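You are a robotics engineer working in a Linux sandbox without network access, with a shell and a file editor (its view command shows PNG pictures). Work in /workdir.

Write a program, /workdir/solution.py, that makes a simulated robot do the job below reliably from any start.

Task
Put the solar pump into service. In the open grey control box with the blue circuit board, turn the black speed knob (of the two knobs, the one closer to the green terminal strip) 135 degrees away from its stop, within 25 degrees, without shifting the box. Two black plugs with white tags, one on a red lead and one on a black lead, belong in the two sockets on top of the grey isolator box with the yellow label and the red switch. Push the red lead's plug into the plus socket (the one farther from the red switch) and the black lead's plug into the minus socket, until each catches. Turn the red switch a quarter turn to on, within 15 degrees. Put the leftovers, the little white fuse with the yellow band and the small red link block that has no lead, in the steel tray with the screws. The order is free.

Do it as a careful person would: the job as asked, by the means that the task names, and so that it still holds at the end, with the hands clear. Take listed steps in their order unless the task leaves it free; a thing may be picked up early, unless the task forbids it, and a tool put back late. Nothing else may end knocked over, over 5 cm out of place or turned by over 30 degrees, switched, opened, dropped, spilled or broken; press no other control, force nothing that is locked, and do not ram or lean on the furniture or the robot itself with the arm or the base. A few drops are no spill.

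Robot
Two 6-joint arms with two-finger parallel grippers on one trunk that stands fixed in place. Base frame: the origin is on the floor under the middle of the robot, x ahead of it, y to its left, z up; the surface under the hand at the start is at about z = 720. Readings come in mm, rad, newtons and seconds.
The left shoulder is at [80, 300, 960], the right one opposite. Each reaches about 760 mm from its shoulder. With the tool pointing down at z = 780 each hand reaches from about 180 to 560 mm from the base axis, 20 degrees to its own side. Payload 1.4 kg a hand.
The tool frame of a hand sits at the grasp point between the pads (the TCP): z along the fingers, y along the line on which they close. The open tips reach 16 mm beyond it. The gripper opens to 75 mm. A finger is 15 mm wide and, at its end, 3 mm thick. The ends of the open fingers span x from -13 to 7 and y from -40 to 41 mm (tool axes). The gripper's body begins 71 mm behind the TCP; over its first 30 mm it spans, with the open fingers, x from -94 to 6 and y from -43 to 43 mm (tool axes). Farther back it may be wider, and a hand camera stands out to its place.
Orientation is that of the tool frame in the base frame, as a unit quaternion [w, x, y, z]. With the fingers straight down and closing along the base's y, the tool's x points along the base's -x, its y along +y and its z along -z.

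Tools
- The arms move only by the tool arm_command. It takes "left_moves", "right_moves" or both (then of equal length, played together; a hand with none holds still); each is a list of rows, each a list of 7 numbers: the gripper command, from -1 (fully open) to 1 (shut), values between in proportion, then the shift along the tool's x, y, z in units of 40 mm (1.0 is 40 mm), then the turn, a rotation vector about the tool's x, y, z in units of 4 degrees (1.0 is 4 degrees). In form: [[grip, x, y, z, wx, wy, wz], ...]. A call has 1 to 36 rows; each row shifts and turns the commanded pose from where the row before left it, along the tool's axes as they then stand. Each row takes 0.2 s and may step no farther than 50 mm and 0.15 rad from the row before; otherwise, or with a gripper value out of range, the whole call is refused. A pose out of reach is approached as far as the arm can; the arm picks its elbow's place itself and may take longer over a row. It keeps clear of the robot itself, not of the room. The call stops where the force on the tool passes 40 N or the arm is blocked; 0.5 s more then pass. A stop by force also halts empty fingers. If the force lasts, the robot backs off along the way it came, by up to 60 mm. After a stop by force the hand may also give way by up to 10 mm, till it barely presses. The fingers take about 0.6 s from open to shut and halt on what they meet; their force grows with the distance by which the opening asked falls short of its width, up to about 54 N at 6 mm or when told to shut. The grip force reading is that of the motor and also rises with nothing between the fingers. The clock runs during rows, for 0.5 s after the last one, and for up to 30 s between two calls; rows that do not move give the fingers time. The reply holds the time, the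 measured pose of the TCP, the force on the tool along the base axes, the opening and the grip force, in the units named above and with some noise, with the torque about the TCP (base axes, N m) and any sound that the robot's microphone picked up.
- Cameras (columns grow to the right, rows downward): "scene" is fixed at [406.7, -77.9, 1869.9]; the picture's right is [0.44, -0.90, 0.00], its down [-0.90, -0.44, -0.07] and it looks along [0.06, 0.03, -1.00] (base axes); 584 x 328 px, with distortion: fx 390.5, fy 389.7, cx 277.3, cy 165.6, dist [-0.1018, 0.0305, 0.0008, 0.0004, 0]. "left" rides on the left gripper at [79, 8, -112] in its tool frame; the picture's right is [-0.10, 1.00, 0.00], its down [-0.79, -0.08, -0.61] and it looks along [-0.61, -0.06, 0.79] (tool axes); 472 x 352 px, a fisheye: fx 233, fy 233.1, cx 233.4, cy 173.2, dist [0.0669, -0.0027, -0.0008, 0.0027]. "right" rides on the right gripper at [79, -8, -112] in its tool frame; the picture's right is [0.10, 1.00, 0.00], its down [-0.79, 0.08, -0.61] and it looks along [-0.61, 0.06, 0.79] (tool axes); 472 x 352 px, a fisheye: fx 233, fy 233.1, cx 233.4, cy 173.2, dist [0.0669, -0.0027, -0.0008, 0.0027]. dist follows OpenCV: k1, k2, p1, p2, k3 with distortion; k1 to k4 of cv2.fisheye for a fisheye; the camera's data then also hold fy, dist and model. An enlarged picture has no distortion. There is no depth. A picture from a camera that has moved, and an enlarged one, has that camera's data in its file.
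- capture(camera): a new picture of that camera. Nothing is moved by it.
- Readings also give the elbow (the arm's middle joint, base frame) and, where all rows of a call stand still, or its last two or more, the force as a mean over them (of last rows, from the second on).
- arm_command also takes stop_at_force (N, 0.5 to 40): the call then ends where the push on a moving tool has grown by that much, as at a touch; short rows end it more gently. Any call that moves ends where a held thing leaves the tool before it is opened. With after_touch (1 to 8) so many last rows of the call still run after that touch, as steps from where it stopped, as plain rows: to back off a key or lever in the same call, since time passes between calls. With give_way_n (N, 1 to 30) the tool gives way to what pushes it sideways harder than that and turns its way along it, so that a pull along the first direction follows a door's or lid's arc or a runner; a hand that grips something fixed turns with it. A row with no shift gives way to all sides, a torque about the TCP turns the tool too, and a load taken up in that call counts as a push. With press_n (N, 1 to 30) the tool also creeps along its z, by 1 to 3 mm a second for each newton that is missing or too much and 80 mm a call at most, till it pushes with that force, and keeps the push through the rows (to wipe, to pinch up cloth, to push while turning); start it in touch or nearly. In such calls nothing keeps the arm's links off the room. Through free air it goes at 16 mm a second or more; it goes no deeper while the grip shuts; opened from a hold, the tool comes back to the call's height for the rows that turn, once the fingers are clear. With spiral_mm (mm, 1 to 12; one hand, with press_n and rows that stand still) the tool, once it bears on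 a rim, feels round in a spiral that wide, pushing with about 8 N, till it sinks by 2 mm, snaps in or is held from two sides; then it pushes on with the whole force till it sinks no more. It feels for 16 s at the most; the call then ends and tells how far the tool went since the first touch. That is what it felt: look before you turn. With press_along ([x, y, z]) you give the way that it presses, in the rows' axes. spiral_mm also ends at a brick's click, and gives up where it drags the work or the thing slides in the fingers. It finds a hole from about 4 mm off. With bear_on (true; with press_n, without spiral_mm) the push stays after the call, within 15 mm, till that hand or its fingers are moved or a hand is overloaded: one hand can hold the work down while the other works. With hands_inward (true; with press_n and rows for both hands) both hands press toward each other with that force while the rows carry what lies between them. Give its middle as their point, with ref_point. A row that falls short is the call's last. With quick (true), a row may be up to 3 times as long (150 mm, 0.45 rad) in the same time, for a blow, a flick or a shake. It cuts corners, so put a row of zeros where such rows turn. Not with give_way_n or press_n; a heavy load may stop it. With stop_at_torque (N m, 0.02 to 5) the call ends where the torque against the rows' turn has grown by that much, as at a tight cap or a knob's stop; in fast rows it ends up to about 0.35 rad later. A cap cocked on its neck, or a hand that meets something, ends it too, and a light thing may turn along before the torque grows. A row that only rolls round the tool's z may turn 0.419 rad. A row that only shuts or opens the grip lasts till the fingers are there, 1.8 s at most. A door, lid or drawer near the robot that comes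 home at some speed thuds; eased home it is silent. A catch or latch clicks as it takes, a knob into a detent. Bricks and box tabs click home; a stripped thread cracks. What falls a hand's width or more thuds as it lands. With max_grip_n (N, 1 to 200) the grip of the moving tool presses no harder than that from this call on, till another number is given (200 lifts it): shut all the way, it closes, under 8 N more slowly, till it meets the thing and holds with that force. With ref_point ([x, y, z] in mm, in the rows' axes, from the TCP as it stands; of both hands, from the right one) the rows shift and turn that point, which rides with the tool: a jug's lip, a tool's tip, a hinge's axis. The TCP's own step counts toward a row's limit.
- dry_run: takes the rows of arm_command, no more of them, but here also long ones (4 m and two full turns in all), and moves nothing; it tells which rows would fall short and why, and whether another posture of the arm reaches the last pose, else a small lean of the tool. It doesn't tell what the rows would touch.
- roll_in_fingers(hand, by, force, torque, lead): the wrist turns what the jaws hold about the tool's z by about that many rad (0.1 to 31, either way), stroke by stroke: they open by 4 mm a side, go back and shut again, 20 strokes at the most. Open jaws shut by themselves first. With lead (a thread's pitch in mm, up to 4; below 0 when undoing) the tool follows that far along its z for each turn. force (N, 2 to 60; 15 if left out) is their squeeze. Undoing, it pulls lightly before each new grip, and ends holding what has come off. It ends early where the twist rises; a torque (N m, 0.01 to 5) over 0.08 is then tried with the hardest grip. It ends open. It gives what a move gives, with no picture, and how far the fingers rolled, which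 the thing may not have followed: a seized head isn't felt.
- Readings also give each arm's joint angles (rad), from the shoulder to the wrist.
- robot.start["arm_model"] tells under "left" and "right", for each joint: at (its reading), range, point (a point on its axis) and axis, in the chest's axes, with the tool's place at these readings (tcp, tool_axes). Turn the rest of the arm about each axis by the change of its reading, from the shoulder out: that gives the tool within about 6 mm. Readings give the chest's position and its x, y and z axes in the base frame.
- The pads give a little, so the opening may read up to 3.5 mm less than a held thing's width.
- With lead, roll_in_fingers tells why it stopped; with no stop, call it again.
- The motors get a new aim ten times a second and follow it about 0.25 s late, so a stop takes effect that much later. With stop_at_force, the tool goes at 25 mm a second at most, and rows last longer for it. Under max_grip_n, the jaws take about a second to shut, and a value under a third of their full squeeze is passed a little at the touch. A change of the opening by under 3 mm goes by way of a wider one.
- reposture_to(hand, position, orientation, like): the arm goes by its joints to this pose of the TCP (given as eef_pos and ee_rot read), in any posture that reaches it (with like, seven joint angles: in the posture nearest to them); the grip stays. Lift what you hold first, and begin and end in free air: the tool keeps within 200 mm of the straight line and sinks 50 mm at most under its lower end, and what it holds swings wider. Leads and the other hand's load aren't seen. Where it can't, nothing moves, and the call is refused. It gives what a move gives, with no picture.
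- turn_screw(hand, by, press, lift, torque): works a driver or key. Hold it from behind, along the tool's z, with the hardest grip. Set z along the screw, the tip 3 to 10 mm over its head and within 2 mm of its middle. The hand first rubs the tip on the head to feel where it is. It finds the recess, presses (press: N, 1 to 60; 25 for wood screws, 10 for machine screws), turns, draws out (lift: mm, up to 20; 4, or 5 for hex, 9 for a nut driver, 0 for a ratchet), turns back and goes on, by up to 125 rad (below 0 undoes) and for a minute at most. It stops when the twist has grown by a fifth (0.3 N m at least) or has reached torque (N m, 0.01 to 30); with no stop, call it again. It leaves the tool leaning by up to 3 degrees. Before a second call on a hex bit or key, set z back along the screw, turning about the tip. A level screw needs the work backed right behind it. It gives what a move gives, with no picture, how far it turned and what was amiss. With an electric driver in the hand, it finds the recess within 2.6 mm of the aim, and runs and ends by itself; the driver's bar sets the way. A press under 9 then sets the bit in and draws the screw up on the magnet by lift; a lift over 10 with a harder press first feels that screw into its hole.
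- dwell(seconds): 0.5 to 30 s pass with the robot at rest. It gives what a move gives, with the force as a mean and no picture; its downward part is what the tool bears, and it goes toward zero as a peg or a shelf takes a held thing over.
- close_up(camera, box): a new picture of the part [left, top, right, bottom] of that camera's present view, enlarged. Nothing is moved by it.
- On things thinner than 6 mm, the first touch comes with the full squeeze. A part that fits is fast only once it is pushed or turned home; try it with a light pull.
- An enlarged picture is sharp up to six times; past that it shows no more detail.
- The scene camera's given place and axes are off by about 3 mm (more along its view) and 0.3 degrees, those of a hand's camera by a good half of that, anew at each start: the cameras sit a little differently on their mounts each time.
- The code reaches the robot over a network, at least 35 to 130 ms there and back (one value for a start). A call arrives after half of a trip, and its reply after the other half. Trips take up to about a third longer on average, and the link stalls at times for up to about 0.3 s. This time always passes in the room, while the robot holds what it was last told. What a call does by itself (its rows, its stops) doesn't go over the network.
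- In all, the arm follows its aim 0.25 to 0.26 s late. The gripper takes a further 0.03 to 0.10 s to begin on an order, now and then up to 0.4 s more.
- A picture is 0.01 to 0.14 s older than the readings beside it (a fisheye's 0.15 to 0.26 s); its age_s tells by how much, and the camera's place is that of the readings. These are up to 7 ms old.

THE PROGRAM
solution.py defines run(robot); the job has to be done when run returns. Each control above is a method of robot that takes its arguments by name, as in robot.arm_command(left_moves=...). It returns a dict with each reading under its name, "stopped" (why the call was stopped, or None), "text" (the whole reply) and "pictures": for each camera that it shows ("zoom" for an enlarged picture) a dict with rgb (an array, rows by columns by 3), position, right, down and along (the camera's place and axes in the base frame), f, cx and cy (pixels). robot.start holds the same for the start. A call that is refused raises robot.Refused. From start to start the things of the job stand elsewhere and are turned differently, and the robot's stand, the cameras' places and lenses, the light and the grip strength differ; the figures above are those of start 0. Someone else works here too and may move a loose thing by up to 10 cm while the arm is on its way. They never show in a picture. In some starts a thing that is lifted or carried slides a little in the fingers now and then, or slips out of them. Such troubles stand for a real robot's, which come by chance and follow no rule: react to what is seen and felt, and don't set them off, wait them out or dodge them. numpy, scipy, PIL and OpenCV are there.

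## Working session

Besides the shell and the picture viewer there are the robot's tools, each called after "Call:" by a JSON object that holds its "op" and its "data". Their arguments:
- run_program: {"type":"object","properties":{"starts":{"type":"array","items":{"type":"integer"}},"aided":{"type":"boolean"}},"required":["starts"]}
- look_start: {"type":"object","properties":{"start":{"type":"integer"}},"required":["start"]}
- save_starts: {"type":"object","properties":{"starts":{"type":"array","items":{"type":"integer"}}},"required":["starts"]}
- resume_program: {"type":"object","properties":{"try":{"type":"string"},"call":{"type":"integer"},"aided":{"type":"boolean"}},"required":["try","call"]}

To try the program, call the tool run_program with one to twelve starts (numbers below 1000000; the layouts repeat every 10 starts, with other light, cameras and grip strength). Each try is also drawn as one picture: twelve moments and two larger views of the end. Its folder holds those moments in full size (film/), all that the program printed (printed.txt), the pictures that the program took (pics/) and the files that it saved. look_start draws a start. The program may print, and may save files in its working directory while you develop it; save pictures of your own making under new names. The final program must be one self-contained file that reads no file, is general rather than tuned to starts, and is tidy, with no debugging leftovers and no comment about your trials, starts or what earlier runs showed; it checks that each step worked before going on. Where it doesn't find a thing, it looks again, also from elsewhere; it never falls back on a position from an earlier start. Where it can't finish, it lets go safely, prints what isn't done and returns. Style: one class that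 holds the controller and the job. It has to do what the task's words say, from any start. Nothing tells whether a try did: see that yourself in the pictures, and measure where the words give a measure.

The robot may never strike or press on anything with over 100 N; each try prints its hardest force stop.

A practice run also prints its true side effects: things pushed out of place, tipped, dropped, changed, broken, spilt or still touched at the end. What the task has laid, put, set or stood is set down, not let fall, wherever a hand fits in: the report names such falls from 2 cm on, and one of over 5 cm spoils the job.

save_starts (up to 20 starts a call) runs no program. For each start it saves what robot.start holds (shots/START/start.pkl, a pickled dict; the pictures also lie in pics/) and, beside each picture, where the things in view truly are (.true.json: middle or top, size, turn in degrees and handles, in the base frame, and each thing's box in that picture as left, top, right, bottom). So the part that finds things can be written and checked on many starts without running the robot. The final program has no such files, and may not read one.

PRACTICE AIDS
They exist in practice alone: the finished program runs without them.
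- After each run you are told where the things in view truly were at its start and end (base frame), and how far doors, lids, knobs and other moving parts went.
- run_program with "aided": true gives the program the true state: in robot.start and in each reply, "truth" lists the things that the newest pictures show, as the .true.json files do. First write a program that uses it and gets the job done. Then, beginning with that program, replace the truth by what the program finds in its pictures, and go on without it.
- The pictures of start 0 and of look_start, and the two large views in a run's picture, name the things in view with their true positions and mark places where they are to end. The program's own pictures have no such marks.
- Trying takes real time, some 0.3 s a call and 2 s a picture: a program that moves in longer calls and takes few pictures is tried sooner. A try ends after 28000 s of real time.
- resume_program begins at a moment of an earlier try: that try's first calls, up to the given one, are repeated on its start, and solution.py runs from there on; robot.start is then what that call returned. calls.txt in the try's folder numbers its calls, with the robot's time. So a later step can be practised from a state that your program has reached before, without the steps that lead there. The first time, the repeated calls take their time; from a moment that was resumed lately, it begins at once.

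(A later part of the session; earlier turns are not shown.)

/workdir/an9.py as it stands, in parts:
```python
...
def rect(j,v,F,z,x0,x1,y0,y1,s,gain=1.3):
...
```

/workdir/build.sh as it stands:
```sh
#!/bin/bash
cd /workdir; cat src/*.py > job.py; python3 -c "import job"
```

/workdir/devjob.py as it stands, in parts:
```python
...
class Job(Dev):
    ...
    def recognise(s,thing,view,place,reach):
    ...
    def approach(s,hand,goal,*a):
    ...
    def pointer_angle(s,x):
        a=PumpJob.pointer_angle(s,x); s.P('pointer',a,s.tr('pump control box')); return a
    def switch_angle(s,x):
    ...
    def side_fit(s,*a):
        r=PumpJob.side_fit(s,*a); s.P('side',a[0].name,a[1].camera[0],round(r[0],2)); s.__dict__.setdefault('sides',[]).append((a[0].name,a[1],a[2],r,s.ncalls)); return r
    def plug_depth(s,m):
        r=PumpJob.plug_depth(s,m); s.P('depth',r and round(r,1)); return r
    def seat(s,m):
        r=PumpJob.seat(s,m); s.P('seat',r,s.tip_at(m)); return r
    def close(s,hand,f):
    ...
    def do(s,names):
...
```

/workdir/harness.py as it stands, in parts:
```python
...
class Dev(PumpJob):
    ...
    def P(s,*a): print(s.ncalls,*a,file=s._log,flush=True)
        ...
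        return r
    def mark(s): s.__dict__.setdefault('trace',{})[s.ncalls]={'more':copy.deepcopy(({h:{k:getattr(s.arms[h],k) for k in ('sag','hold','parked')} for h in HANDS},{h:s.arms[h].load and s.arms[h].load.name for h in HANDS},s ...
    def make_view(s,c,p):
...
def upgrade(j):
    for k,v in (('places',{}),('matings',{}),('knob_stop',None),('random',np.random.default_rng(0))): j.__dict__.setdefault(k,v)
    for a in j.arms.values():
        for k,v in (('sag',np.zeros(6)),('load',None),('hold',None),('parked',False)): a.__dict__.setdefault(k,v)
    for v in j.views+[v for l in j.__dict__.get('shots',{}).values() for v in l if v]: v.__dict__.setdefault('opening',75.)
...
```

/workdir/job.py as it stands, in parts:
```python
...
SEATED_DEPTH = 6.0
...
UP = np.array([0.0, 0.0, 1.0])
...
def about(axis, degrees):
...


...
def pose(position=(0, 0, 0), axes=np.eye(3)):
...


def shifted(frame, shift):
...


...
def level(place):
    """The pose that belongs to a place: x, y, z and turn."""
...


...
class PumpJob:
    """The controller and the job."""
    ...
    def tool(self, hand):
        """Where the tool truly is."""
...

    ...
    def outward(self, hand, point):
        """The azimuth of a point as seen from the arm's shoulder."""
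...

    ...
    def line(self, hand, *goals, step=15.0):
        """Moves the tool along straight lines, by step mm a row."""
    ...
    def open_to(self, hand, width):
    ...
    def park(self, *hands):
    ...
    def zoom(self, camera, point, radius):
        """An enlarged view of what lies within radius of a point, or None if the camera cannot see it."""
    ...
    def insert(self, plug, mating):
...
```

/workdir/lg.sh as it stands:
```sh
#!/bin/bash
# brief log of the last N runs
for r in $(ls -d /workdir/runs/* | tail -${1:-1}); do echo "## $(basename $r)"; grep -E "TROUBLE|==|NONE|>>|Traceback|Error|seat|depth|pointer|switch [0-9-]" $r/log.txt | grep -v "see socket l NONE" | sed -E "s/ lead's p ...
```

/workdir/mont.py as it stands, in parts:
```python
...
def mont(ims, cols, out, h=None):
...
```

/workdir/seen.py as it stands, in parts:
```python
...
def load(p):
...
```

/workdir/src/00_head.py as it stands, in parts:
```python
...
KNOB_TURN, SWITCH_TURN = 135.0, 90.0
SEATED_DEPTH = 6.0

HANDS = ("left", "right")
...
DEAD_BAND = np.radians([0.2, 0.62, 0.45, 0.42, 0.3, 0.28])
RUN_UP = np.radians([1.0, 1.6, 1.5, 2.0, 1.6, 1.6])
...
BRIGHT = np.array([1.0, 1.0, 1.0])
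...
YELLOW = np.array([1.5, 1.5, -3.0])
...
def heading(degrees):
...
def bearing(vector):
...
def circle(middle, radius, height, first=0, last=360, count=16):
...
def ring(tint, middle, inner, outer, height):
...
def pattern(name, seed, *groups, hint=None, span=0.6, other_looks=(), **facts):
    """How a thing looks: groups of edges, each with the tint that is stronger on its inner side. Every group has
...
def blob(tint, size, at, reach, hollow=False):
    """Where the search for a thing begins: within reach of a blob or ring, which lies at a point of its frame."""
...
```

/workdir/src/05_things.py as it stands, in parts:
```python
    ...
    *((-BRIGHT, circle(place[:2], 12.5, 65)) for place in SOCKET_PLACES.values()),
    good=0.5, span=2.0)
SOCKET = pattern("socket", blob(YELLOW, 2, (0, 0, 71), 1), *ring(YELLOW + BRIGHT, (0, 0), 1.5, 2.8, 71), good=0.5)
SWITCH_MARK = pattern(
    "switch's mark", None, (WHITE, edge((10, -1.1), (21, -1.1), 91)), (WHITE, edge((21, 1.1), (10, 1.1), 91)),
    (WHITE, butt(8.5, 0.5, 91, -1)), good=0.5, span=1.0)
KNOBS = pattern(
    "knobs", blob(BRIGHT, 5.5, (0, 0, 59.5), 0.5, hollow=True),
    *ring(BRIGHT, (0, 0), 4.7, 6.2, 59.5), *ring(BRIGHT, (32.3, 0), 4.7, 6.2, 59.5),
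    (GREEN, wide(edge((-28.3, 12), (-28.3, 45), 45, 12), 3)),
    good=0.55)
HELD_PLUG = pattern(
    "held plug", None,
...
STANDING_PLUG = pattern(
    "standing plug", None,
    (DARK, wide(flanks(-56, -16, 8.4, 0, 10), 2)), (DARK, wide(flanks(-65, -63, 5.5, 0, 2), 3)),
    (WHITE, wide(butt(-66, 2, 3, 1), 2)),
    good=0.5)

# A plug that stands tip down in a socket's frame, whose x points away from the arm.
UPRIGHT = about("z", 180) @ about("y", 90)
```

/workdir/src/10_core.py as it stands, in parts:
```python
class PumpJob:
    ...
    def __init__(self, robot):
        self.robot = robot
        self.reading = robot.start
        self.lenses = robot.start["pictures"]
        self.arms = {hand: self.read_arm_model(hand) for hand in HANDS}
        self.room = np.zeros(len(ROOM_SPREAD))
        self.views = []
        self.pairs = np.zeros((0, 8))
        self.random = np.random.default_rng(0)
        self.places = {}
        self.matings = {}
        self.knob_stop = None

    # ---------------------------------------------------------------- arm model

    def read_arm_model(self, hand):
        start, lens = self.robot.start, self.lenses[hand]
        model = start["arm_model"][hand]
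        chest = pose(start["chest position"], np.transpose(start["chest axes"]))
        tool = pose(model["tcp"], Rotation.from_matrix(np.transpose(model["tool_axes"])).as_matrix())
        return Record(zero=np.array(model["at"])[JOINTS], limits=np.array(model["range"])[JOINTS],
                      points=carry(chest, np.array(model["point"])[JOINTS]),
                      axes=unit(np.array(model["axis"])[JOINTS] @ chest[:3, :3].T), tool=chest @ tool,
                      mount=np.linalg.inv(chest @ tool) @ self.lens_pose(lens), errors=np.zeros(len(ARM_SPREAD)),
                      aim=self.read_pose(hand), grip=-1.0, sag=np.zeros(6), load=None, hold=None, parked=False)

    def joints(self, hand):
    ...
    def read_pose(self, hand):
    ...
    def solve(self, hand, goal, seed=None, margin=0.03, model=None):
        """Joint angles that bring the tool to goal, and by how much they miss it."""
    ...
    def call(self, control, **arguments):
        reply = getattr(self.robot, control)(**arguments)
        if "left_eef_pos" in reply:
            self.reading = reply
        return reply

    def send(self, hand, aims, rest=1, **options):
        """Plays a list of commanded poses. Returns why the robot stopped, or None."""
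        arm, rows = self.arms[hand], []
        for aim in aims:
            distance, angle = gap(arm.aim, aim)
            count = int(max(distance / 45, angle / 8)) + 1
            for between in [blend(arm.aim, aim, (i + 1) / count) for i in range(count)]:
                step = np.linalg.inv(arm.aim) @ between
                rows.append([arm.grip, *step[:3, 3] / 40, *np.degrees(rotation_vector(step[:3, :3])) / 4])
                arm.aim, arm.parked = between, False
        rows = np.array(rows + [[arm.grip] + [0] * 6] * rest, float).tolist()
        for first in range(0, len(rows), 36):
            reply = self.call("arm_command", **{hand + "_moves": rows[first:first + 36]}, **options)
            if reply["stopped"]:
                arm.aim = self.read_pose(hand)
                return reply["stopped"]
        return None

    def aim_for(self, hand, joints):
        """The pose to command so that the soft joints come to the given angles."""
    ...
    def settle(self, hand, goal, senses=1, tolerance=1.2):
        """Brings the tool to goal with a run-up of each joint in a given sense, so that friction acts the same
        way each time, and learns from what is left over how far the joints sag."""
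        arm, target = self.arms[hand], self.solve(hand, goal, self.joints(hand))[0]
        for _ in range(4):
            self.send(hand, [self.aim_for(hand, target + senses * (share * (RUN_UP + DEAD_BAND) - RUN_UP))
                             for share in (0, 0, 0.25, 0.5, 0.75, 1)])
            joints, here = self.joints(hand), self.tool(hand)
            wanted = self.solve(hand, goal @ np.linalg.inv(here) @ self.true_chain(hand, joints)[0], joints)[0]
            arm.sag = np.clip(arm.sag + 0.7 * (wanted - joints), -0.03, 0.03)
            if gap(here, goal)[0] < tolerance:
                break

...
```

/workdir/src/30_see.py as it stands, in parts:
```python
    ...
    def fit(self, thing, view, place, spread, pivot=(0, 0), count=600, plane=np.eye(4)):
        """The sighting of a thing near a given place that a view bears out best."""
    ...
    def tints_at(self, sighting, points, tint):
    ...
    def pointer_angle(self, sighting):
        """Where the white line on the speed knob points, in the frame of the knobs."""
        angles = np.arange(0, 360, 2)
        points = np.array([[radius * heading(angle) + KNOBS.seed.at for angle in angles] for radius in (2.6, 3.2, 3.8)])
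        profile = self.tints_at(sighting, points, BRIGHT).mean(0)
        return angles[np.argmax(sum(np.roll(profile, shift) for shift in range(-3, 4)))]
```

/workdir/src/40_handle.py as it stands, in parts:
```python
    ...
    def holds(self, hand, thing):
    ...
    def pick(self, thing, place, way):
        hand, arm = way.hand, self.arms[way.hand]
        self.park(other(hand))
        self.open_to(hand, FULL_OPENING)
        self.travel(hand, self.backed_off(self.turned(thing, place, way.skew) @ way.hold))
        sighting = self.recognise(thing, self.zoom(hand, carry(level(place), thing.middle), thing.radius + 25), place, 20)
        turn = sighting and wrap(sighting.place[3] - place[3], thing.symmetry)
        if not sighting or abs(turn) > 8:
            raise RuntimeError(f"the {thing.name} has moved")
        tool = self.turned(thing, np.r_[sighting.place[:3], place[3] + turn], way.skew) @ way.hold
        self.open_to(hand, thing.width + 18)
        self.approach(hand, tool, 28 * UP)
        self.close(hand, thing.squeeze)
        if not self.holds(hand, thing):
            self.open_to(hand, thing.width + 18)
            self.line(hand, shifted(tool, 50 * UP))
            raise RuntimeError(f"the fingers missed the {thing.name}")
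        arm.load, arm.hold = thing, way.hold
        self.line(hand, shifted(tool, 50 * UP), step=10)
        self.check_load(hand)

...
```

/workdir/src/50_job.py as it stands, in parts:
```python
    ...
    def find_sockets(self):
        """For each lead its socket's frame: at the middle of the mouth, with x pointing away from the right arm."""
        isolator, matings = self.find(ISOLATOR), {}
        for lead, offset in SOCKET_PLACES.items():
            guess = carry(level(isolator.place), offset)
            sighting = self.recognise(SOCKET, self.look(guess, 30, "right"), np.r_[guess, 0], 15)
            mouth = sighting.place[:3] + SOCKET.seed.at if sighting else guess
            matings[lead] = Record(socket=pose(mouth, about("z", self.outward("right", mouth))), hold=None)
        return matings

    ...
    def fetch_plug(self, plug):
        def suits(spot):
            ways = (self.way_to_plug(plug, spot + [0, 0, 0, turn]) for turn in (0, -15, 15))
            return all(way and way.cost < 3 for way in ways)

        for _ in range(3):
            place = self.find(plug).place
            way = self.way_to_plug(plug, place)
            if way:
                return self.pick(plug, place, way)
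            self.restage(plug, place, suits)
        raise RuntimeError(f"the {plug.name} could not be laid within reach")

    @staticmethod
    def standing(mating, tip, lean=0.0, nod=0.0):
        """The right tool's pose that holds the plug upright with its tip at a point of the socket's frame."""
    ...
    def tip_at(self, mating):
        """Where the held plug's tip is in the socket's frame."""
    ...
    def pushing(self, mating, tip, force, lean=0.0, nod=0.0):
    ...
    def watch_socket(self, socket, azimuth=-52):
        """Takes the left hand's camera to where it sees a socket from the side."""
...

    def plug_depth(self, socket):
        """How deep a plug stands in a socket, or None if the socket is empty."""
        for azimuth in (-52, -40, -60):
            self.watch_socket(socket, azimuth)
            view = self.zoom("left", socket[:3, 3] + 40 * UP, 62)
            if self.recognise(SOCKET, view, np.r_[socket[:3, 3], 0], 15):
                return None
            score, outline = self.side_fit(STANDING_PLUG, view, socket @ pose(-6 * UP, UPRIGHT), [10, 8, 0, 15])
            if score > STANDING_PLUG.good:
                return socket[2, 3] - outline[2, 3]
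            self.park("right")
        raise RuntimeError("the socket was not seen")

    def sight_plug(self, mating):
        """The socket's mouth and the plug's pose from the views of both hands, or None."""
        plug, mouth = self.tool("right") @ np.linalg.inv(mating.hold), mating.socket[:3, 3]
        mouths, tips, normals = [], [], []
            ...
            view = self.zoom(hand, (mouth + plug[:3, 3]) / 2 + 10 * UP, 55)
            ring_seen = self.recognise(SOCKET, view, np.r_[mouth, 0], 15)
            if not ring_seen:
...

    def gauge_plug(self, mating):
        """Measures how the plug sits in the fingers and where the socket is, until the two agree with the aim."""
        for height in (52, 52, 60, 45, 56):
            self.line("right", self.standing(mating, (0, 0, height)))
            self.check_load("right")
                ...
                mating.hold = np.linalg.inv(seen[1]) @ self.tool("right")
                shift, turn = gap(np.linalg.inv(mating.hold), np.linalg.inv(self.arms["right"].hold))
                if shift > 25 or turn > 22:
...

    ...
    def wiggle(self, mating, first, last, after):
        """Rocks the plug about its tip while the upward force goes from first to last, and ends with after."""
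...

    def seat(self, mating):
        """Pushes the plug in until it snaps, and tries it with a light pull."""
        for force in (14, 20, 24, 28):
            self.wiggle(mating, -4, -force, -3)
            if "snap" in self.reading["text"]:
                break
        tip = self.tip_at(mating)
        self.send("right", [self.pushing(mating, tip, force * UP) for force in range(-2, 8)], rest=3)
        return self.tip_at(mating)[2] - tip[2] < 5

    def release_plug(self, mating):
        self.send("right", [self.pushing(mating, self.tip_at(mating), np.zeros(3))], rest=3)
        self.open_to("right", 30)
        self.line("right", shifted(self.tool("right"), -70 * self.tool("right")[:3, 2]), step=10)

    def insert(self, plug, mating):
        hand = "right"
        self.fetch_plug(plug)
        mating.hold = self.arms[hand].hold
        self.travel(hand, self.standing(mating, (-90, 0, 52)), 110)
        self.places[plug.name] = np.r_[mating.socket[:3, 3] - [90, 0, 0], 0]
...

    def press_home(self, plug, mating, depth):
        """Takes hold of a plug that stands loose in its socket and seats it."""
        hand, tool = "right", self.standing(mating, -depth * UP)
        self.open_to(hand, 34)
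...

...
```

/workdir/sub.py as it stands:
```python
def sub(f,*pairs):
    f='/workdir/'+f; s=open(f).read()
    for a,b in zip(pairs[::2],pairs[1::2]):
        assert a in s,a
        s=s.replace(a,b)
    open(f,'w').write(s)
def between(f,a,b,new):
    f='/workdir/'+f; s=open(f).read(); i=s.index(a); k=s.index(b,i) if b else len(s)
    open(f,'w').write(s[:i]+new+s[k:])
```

```bash
cd /workdir && cat > /tmp/p1.py <<'EOF'
import sys; sys.path.insert(0,'/workdir')
from sub import *
sub('src/00_head.py','SEATED_DEPTH = 6.0\n','')
sub('src/05_things.py',
'''SOCKET = pattern("socket", blob(YELLOW, 2, (0, 0, 71), 1), *ring(YELLOW + BRIGHT, (0, 0), 1.5, 2.8, 71), good=0.5)
''','''SOCKET = pattern(
    "socket", blob(YELLOW + BRIGHT, 2.25, (0, 0, 71), 1, hollow=True), *ring(YELLOW + BRIGHT, (0, 0), 1.5, 2.8, 71),
    good=0.5)
''',
'''    good=0.5, span=2.0)
SOCKET''','''    good=0.43, span=2.0)
SOCKET''',
'''HELD_PLUG = pattern(''','''KNOB_FACE = pattern("knob's face", None, (-BRIGHT, circle((0, 0), 4.7, 59.5, count=32)), span=0.4)
HELD_PLUG = pattern(''')
between('src/30_see.py','        angles = np.arange(0, 360, 2)\n',None,'''        face = self.fit(KNOB_FACE, sighting.view, sighting.place, [1.2, 1.2, 0, 0])
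        directions = np.array([heading(angle) for angle in range(0, 360, 2)])
        points = KNOBS.seed.at + np.multiply.outer([2.2, 2.8, 3.4], directions)
        profile = self.tints_at(face, points, BRIGHT).mean(0)
        return bearing(np.maximum(profile - (profile.max() + np.median(profile)) / 2, 0) @ directions)

''')
sub('src/10_core.py',
'sag=np.zeros(6), load=None, hold=None, parked=False)','sag=np.zeros(6), load=None, hold=None, parked=False,\n                      adrift=False)',
'''        self.knob_stop = None
''','''        self.knob_stop = None
        self.snaps = 0
''',
'''            self.reading = reply
        return reply
''','''            self.reading = reply
        self.snaps += "snap" in reply["text"]
        return reply

    def anchor(self, hand):
        """Sets the robot's command to the present pose, since after a stop it is not known exactly."""
        arm, reading = self.arms[hand], self.reading
        arm.aim = self.read_pose(hand)
        try:
            arm.adrift = bool(self.call("reposture_to", hand=hand, position=reading[hand + "_eef_pos"],
                                        orientation=reading[hand + "_ee_rot"],
                                        like=reading[hand + "_joint angles"])["stopped"])
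        except self.robot.Refused:
            arm.adrift = True
''',
'''        arm, rows = self.arms[hand], []
        for aim in aims:''','''        arm, rows = self.arms[hand], []
        if arm.adrift:
            self.anchor(hand)
        for aim in aims:''',
'''            if reply["stopped"]:
                arm.aim = self.read_pose(hand)
                return reply["stopped"]
        return None
''','''            if reply["stopped"] or "out of reach" in reply["text"]:
                arm.aim, arm.adrift = self.read_pose(hand), True
                return reply["stopped"] or "out of reach"
        return None
''',
'''        arm, target = self.arms[hand], self.solve(hand, goal, self.joints(hand))[0]
        for _ in range(4):
            self.send(hand, [self.aim_for(hand, target + senses * (share * (RUN_UP + DEAD_BAND) - RUN_UP))
                             for share in (0, 0, 0.25, 0.5, 0.75, 1)])
''','''        arm, target = self.arms[hand], self.solve(hand, goal, self.joints(hand))[0]
        for _ in range(4):
            if self.send(hand, [self.aim_for(hand, target + senses * (share * (RUN_UP + DEAD_BAND) - RUN_UP))
                                for share in (0, 0, 0.25, 0.5, 0.75, 1)]):
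                arm.sag = np.zeros(6)
                raise RuntimeError(f"the {hand} arm was held up")
''')
EOF
python3 /tmp/p1.py && ./build.sh; sed -n '/^27[0-9] /,/^31[0-9] /p' runs/026_start13/log.txt | cut -c1-200 | head -5; grep -nE "^(28|29|30|31)[0-9] " runs/026_start13/log.txt | cut -c1-200; grep -h lowered runs/026*/log.txt | awk '{$1="";print}' | tr '\n' ';'
```

```text
275 wiggle (-6, -6, -3) [ 0.2  0.4 -4.1] w 15.8
276 wiggle (-4, -14, -3) [ 0.1  0.4 -5.3] w 15.8
277   >> arm_command heard: snap
277 wiggle (-4, -20, -3) [-0.4  0.4 -8.5] w 15.8
278 seat True [ 2.1  0.6 -5.8]
70:284 see socket l NONE near [ 643.4 -100.5] | None
71:284 side standing plug l 0.93
72:284 depth 6.9
73:284 == plug_in red lead's plug ok 262s t=553
74:284 saved c284
75:289 see black lead's plug l 0.76 [449.3 228.6 -98.3] | c=[451, 270, 729] y=171 t=90
76:290 pick black lead's plug left [0.0, 0.0, -1.0] 0
77:294 see black lead's plug l 0.56 [453.3 229.8 -94.4] | c=[451, 270, 729] y=171 t=90
78:299 lowered 4 err [-0.2 -0.4 10.2] 0.4
79:300 closed 15.6
80:301 picked w 15.6
81:301 put left [374.  107.7 719.3 120. ]
82:309 lowered 5 err [ 0.2 -0.8 10. ] 0.2
83:316 see black lead's plug l 0.80 [368.8 111.1 128.3] | c=[396, 75, 730] y=38 t=90
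84:316 pick black lead's plug right [0.37, -0.0, -0.93] 0
 lowered 6 err [-1.5 0.6 -0.7] 0.4; lowered 6 err [-0.6 -0.1 0.5] 0.1; lowered 5 err [0.1 1.3 0.4] 0.3; lowered 5 err [0.7 1.7 0.6] 0.1; lowered 6 err [-1.8 -1.4 -3.8] 0.9; lowered 6 err [-3.4 -0.7 -1. ] 0.5; lowered 4 err [-1.6 -1.1 -1.1] 0.4; lowered 6 err [-1.1 -1.5 -0.3] 0.5; lowered 6 err [-0.6 -0.7 2. ] 0.2; lowered 6 err [-2.4 -1.2 -1.7] 0.9; lowered 6 err [-0.6 0.9 -1.8] 0.4; lowered 3 err [-1.3 1. -1.3] 0.2; lowered 3 err [-1.1 -0.6 0.4] 0.2; lowered 6 err [-2.4 1.2 -1.1] 0.9; lowered 5 err [-0.7 0.2 -0.4] 0.4; lowered 3 err [-0.1 -0.5 -0.1] 0.6; lowered 3 err [-0.7 -0.6 1. ] 0.1; lowered 6 err [-1.9 -0.7 -1.7] 0.4; lowered 5 err [-1.9 -1. -2. ] 0.5; lowered 6 err [ 0.7 0.2 -0.9] 0.1; lowered 4 err [ 0.9 -1.1 0.7] 0.3; lowered 6 err [-0.9 -0.7 -1.1] 0.4; lowered 4 err [-1. -0.5 -0.8] 0.3; lowered 4 err [-2.4 -1.4 -1. ] 0.7; lowered 5 err [-0.6 0.6 -1.4] 0.4; lowered 5 err [-0.3 -1.2 2.6] 0.2; lowered 6 err [-1.3 -0.3 0.2] 0.4; lowered 6 err [0.2 0.3 2.9] 0.3; lowered 5 err [0.3 1.4 0.5] 0.7; lowered 4 err [-0.8 0.7 -1.2] 0.5; lowered 4 err [-1.3 1. 2. ] 0.3; lowered 6 err [-0.5 0.7 -0.3] 0.3; lowered 4 err [-0.2 -0.4 10.2] 0.4; lowered 5 err [ 0.2 -0.8 10. ] 0.2; lowered 6 err [-1.2 0.7 1.3] 0.3; lowered 3 err [-0.6 0.3 1.4] 0.3; lowered 6 err [ -9.6 -1.6 -13.1] 3.6; lowered 5 err [-1.6 1.2 0.1] 0.1; lowered 6 err [-13.4 -3.1 -15.8] 4.2; lowered 6 err [-14. -2. -17.3] 4.3; lowered 6 err [4.2 2.3 9.5] 1.5; lowered 6 err [-89.5 -11.7 -21.9] 22.7; lowered 6 err [-0.5 -0.5 3.6] 0.2; lowered 4 err [-0.8 -0.6 1.9] 0.2; lowered 4 err [-1.7 -0.2 2.8] 0.3; lowered 4 err [-1.4 0.3 3. ] 0.1; lowered 5 err [-1.6 -0.2 3.2] 0.4; lowered 4 err [-1.5 -0.8 -0.1] 0.4; lowered 6 err [ 0.1 -0.8 1.2] 0.4; lowered 6 err [ 0.8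 -2.4 3.2] 0.3; lowered 4 err [-1. -1.9 1.8] 0.4; lowered 4 err [-0.8 0.4 -0.9] 0.1;
```

```bash
cd /workdir && cat > an21.py <<'EOF'
from seen import *
j=load('runs/026_start13'); ims=[]
for n,v,pl,res,c in j.seen:
    if c in (289,294) and res:
        ims+=[cv2.resize(v.picture['rgb'][...,::-1],(400,400)),rect(j,v,level(res.place),8,-100,20,-60,60,0.3)]
        print(c,res.place,j.eye(v)[:3,3],v.truth['minus array plug'])
mont(ims,4,'v/a.png')
EOF
python3 an21.py; sed -n '292,302p' runs/026_start13/calls.txt | cut -c1-200; ls runs/026_start13/film
```

```text
289 [449.3 228.6 719.3 -98.3] [392.5 287.4 989.9] {'name': 'minus array plug', 'centre': [451.0, 270.0, 729.0], 'size': [26.0, 17.0, 90.0], 'yaw': 171.0, 'tilt': 90, 'foot_top_z': [719.0, 738.0]}
294 [453.3 229.8 719.3 -94.4] [433.  183.3 949. ] {'name': 'minus array plug', 'centre': [451.0, 270.0, 729.0], 'size': [26.0, 17.0, 90.0], 'yaw': 171.0, 'tilt': 90, 'foot_top_z': [719.0, 738.0]}
292 593.0 s arm_command
293 594.0 s dwell
294 594.1 s close_up
295 598.0 s arm_command
296 599.8 s arm_command
297 601.8 s arm_command
298 603.7 s arm_command
299 605.5 s arm_command
300 607.5 s arm_command
301 609.3 s arm_command
302 610.3 s arm_command
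00_0s.png
01_36s.png
02_73s.png
03_97s.png
04_177s.png
05_247s.png
06_352s.png
07_502s.png
08_717s.png
09_839s.png
10_983s.png
11_1064s.png
```

View /workdir/v/a.png

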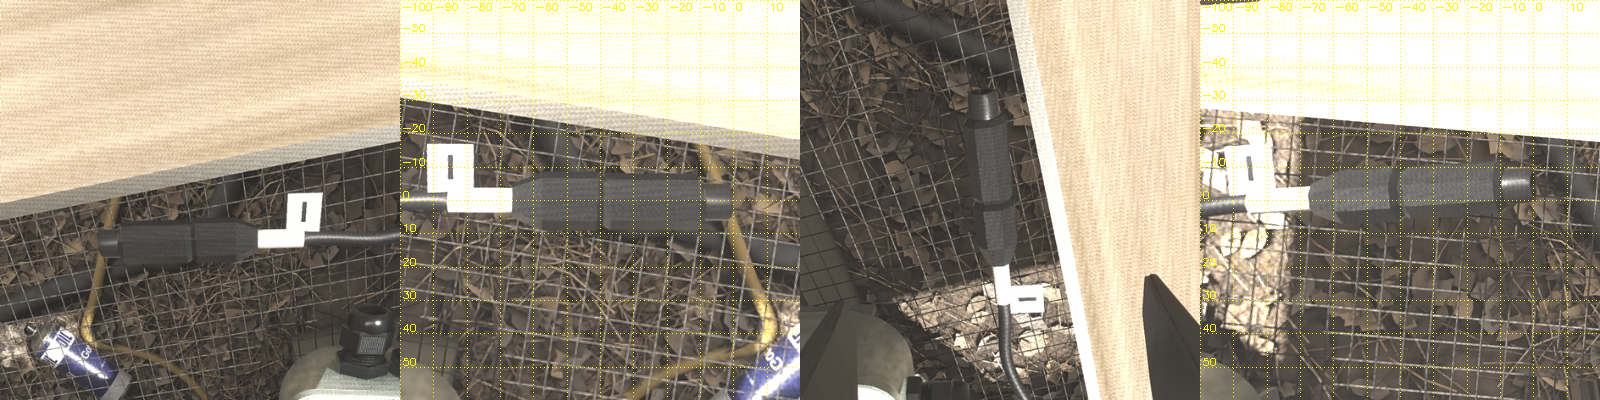

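```bash
cd /workdir && grep -n "adrift" src/*.py | head -3 && cat > /tmp/p2.py <<'EOF'
import sys; sys.path.insert(0,'/workdir')
from sub import *
sub('src/40_handle.py',
'''        self.open_to(hand, thing.width + 18)
        self.approach(hand, tool, 28 * UP)
        self.close(hand, thing.squeeze)
        if not self.holds(hand, thing):
            self.open_to(hand, thing.width + 18)
''','''        for clearance in (17, 9):
            self.open_to(hand, thing.width + clearance)
            self.approach(hand, tool, 28 * UP)
            if self.tool(hand)[2, 3] - tool[2, 3] < 5.5:
                break
        self.close(hand, thing.squeeze)
        if not self.holds(hand, thing):
            self.open_to(hand, thing.width + 12)
''')
sub('src/50_job.py',
'''matings[lead] = Record(socket=pose(mouth, about("z", self.outward("right", mouth))), hold=None)''',
'''socket = pose(mouth, about("z", self.outward("right", mouth)))
            matings[lead] = Record(socket=socket, hold=None, caught=False)''')
between('src/50_job.py','    def plug_depth(self','    def sight_plug','''    def plug_stands(self, socket):
        """Whether a plug stands in a socket."""
        for azimuth in (-52, -40, -60):
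            self.watch_socket(socket, azimuth)
            view = self.zoom("left", socket[:3, 3] + 40 * UP, 62)
            if self.recognise(SOCKET, view, np.r_[socket[:3, 3], 0], 20):
                return False
            if self.side_fit(STANDING_PLUG, view, socket @ pose(-8 * UP, UPRIGHT), [8, 8, 0, 15])[0] > STANDING_PLUG.good:
                return True
            self.park("right")
        raise RuntimeError("the socket was not seen")

''')
sub('src/50_job.py',
'ring_seen = self.recognise(SOCKET, view, np.r_[mouth, 0], 15)','ring_seen = self.recognise(SOCKET, view, np.r_[mouth, 0], 20)',
'''        for height in (52, 52, 60, 45, 56):
            self.line("right", self.standing(mating, (0, 0, height)))''','''        planned = np.linalg.inv(PLUG_AXIS) @ self.arms["right"].hold
        for height in (52, 52, 60, 45, 56):
            self.line("right", self.standing(mating, (0, 0, height)))''',
'np.linalg.inv(self.arms["right"].hold))','np.linalg.inv(planned))',
'mating.hold = self.arms[hand].hold\n','mating.hold, mating.caught = np.linalg.inv(PLUG_AXIS) @ self.arms[hand].hold, False\n')
between('src/50_job.py','    def seat(self','    def insert','''    def seat(self, mating):
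        """Pushes the plug in until it snaps; if nothing is heard, a light pull tells whether it has caught."""
        snaps = self.snaps
        for force in (16, 22, 26, 30):
            self.wiggle(mating, -4, -force, -3)
            if self.snaps > snaps:
                mating.caught = True
                return True
        tip = self.tip_at(mating)
        self.send("right", [self.pushing(mating, tip, force * UP) for force in range(-2, 8)])
        mating.caught = tip[2] < -6.5 and self.tip_at(mating)[2] - tip[2] < 4
        return mating.caught

    def release_plug(self, mating):
        self.send("right", [self.pushing(mating, self.tip_at(mating) * [0.3, 0.3, 1], -UP)], rest=2)
        self.open_to("right", 30)
        self.line("right", shifted(self.tool("right"), -70 * self.tool("right")[:3, 2]), step=10)

''')
sub('src/50_job.py',
'def press_home(self, plug, mating, depth):','def press_home(self, plug, mating):',
'self.standing(mating, -depth * UP)','self.standing(mating, -5 * UP)',
'''        for _ in range(3):
            depth = self.plug_depth(mating.socket) if mating.hold is not None else None
            if depth is None:
                self.insert(plug, mating)
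            elif depth < SEATED_DEPTH:
                self.press_home(plug, mating, depth)
            else:
                return
''','''        for _ in range(4):
            if mating.hold is None or not self.plug_stands(mating.socket):
                self.insert(plug, mating)
            elif mating.caught:
                return
            else:
                self.press_home(plug, mating)
''')
sub('src/05_things.py','''# A plug that stands tip down in a socket's frame, whose x points away from the arm.
''','''# A plug's axis in its frame, and how it stands tip down in a socket's frame, whose x points away from the arm.
PLUG_AXIS = pose(8 * UP)
''')
sub('devjob.py','''    def plug_depth(s,m):
        r=PumpJob.plug_depth(s,m); s.P('depth',r and round(r,1)); return r
''','''    def plug_stands(s,m):
        r=PumpJob.plug_stands(s,m); s.P('stands',r,[(t['centre'],t['tilt']) for n,t in s.truth.items() if 'array plug' in n]); return r
''',"s.P('pointer',a,","s.P('pointer',round(a),")
sub('harness.py',"for k in ('sag','hold','parked')}","for k in ('sag','hold','parked','adrift')}","('hold',None),('parked',False))","('hold',None),('parked',False),('adrift',False))","('knob_stop',None),","('knob_stop',None),('snaps',0),")
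sub('lg.sh','seat|depth|pointer','seat|pointer')
EOF
python3 /tmp/p2.py && ./build.sh && cat > solution.py <<'EOF'
import sys; sys.path.insert(0,'/workdir')
from devjob import *
def run(robot):
    j=Job(robot); j.tries=3
    j.do('cal fuse link knob red black switch red black park')
EOF
```

```text
src/10_core.py:30:                      adrift=False)
src/10_core.py:125:            arm.adrift = bool(self.call("reposture_to", hand=hand, position=reading[hand + "_eef_pos"],
src/10_core.py:129:            arm.adrift = True
```

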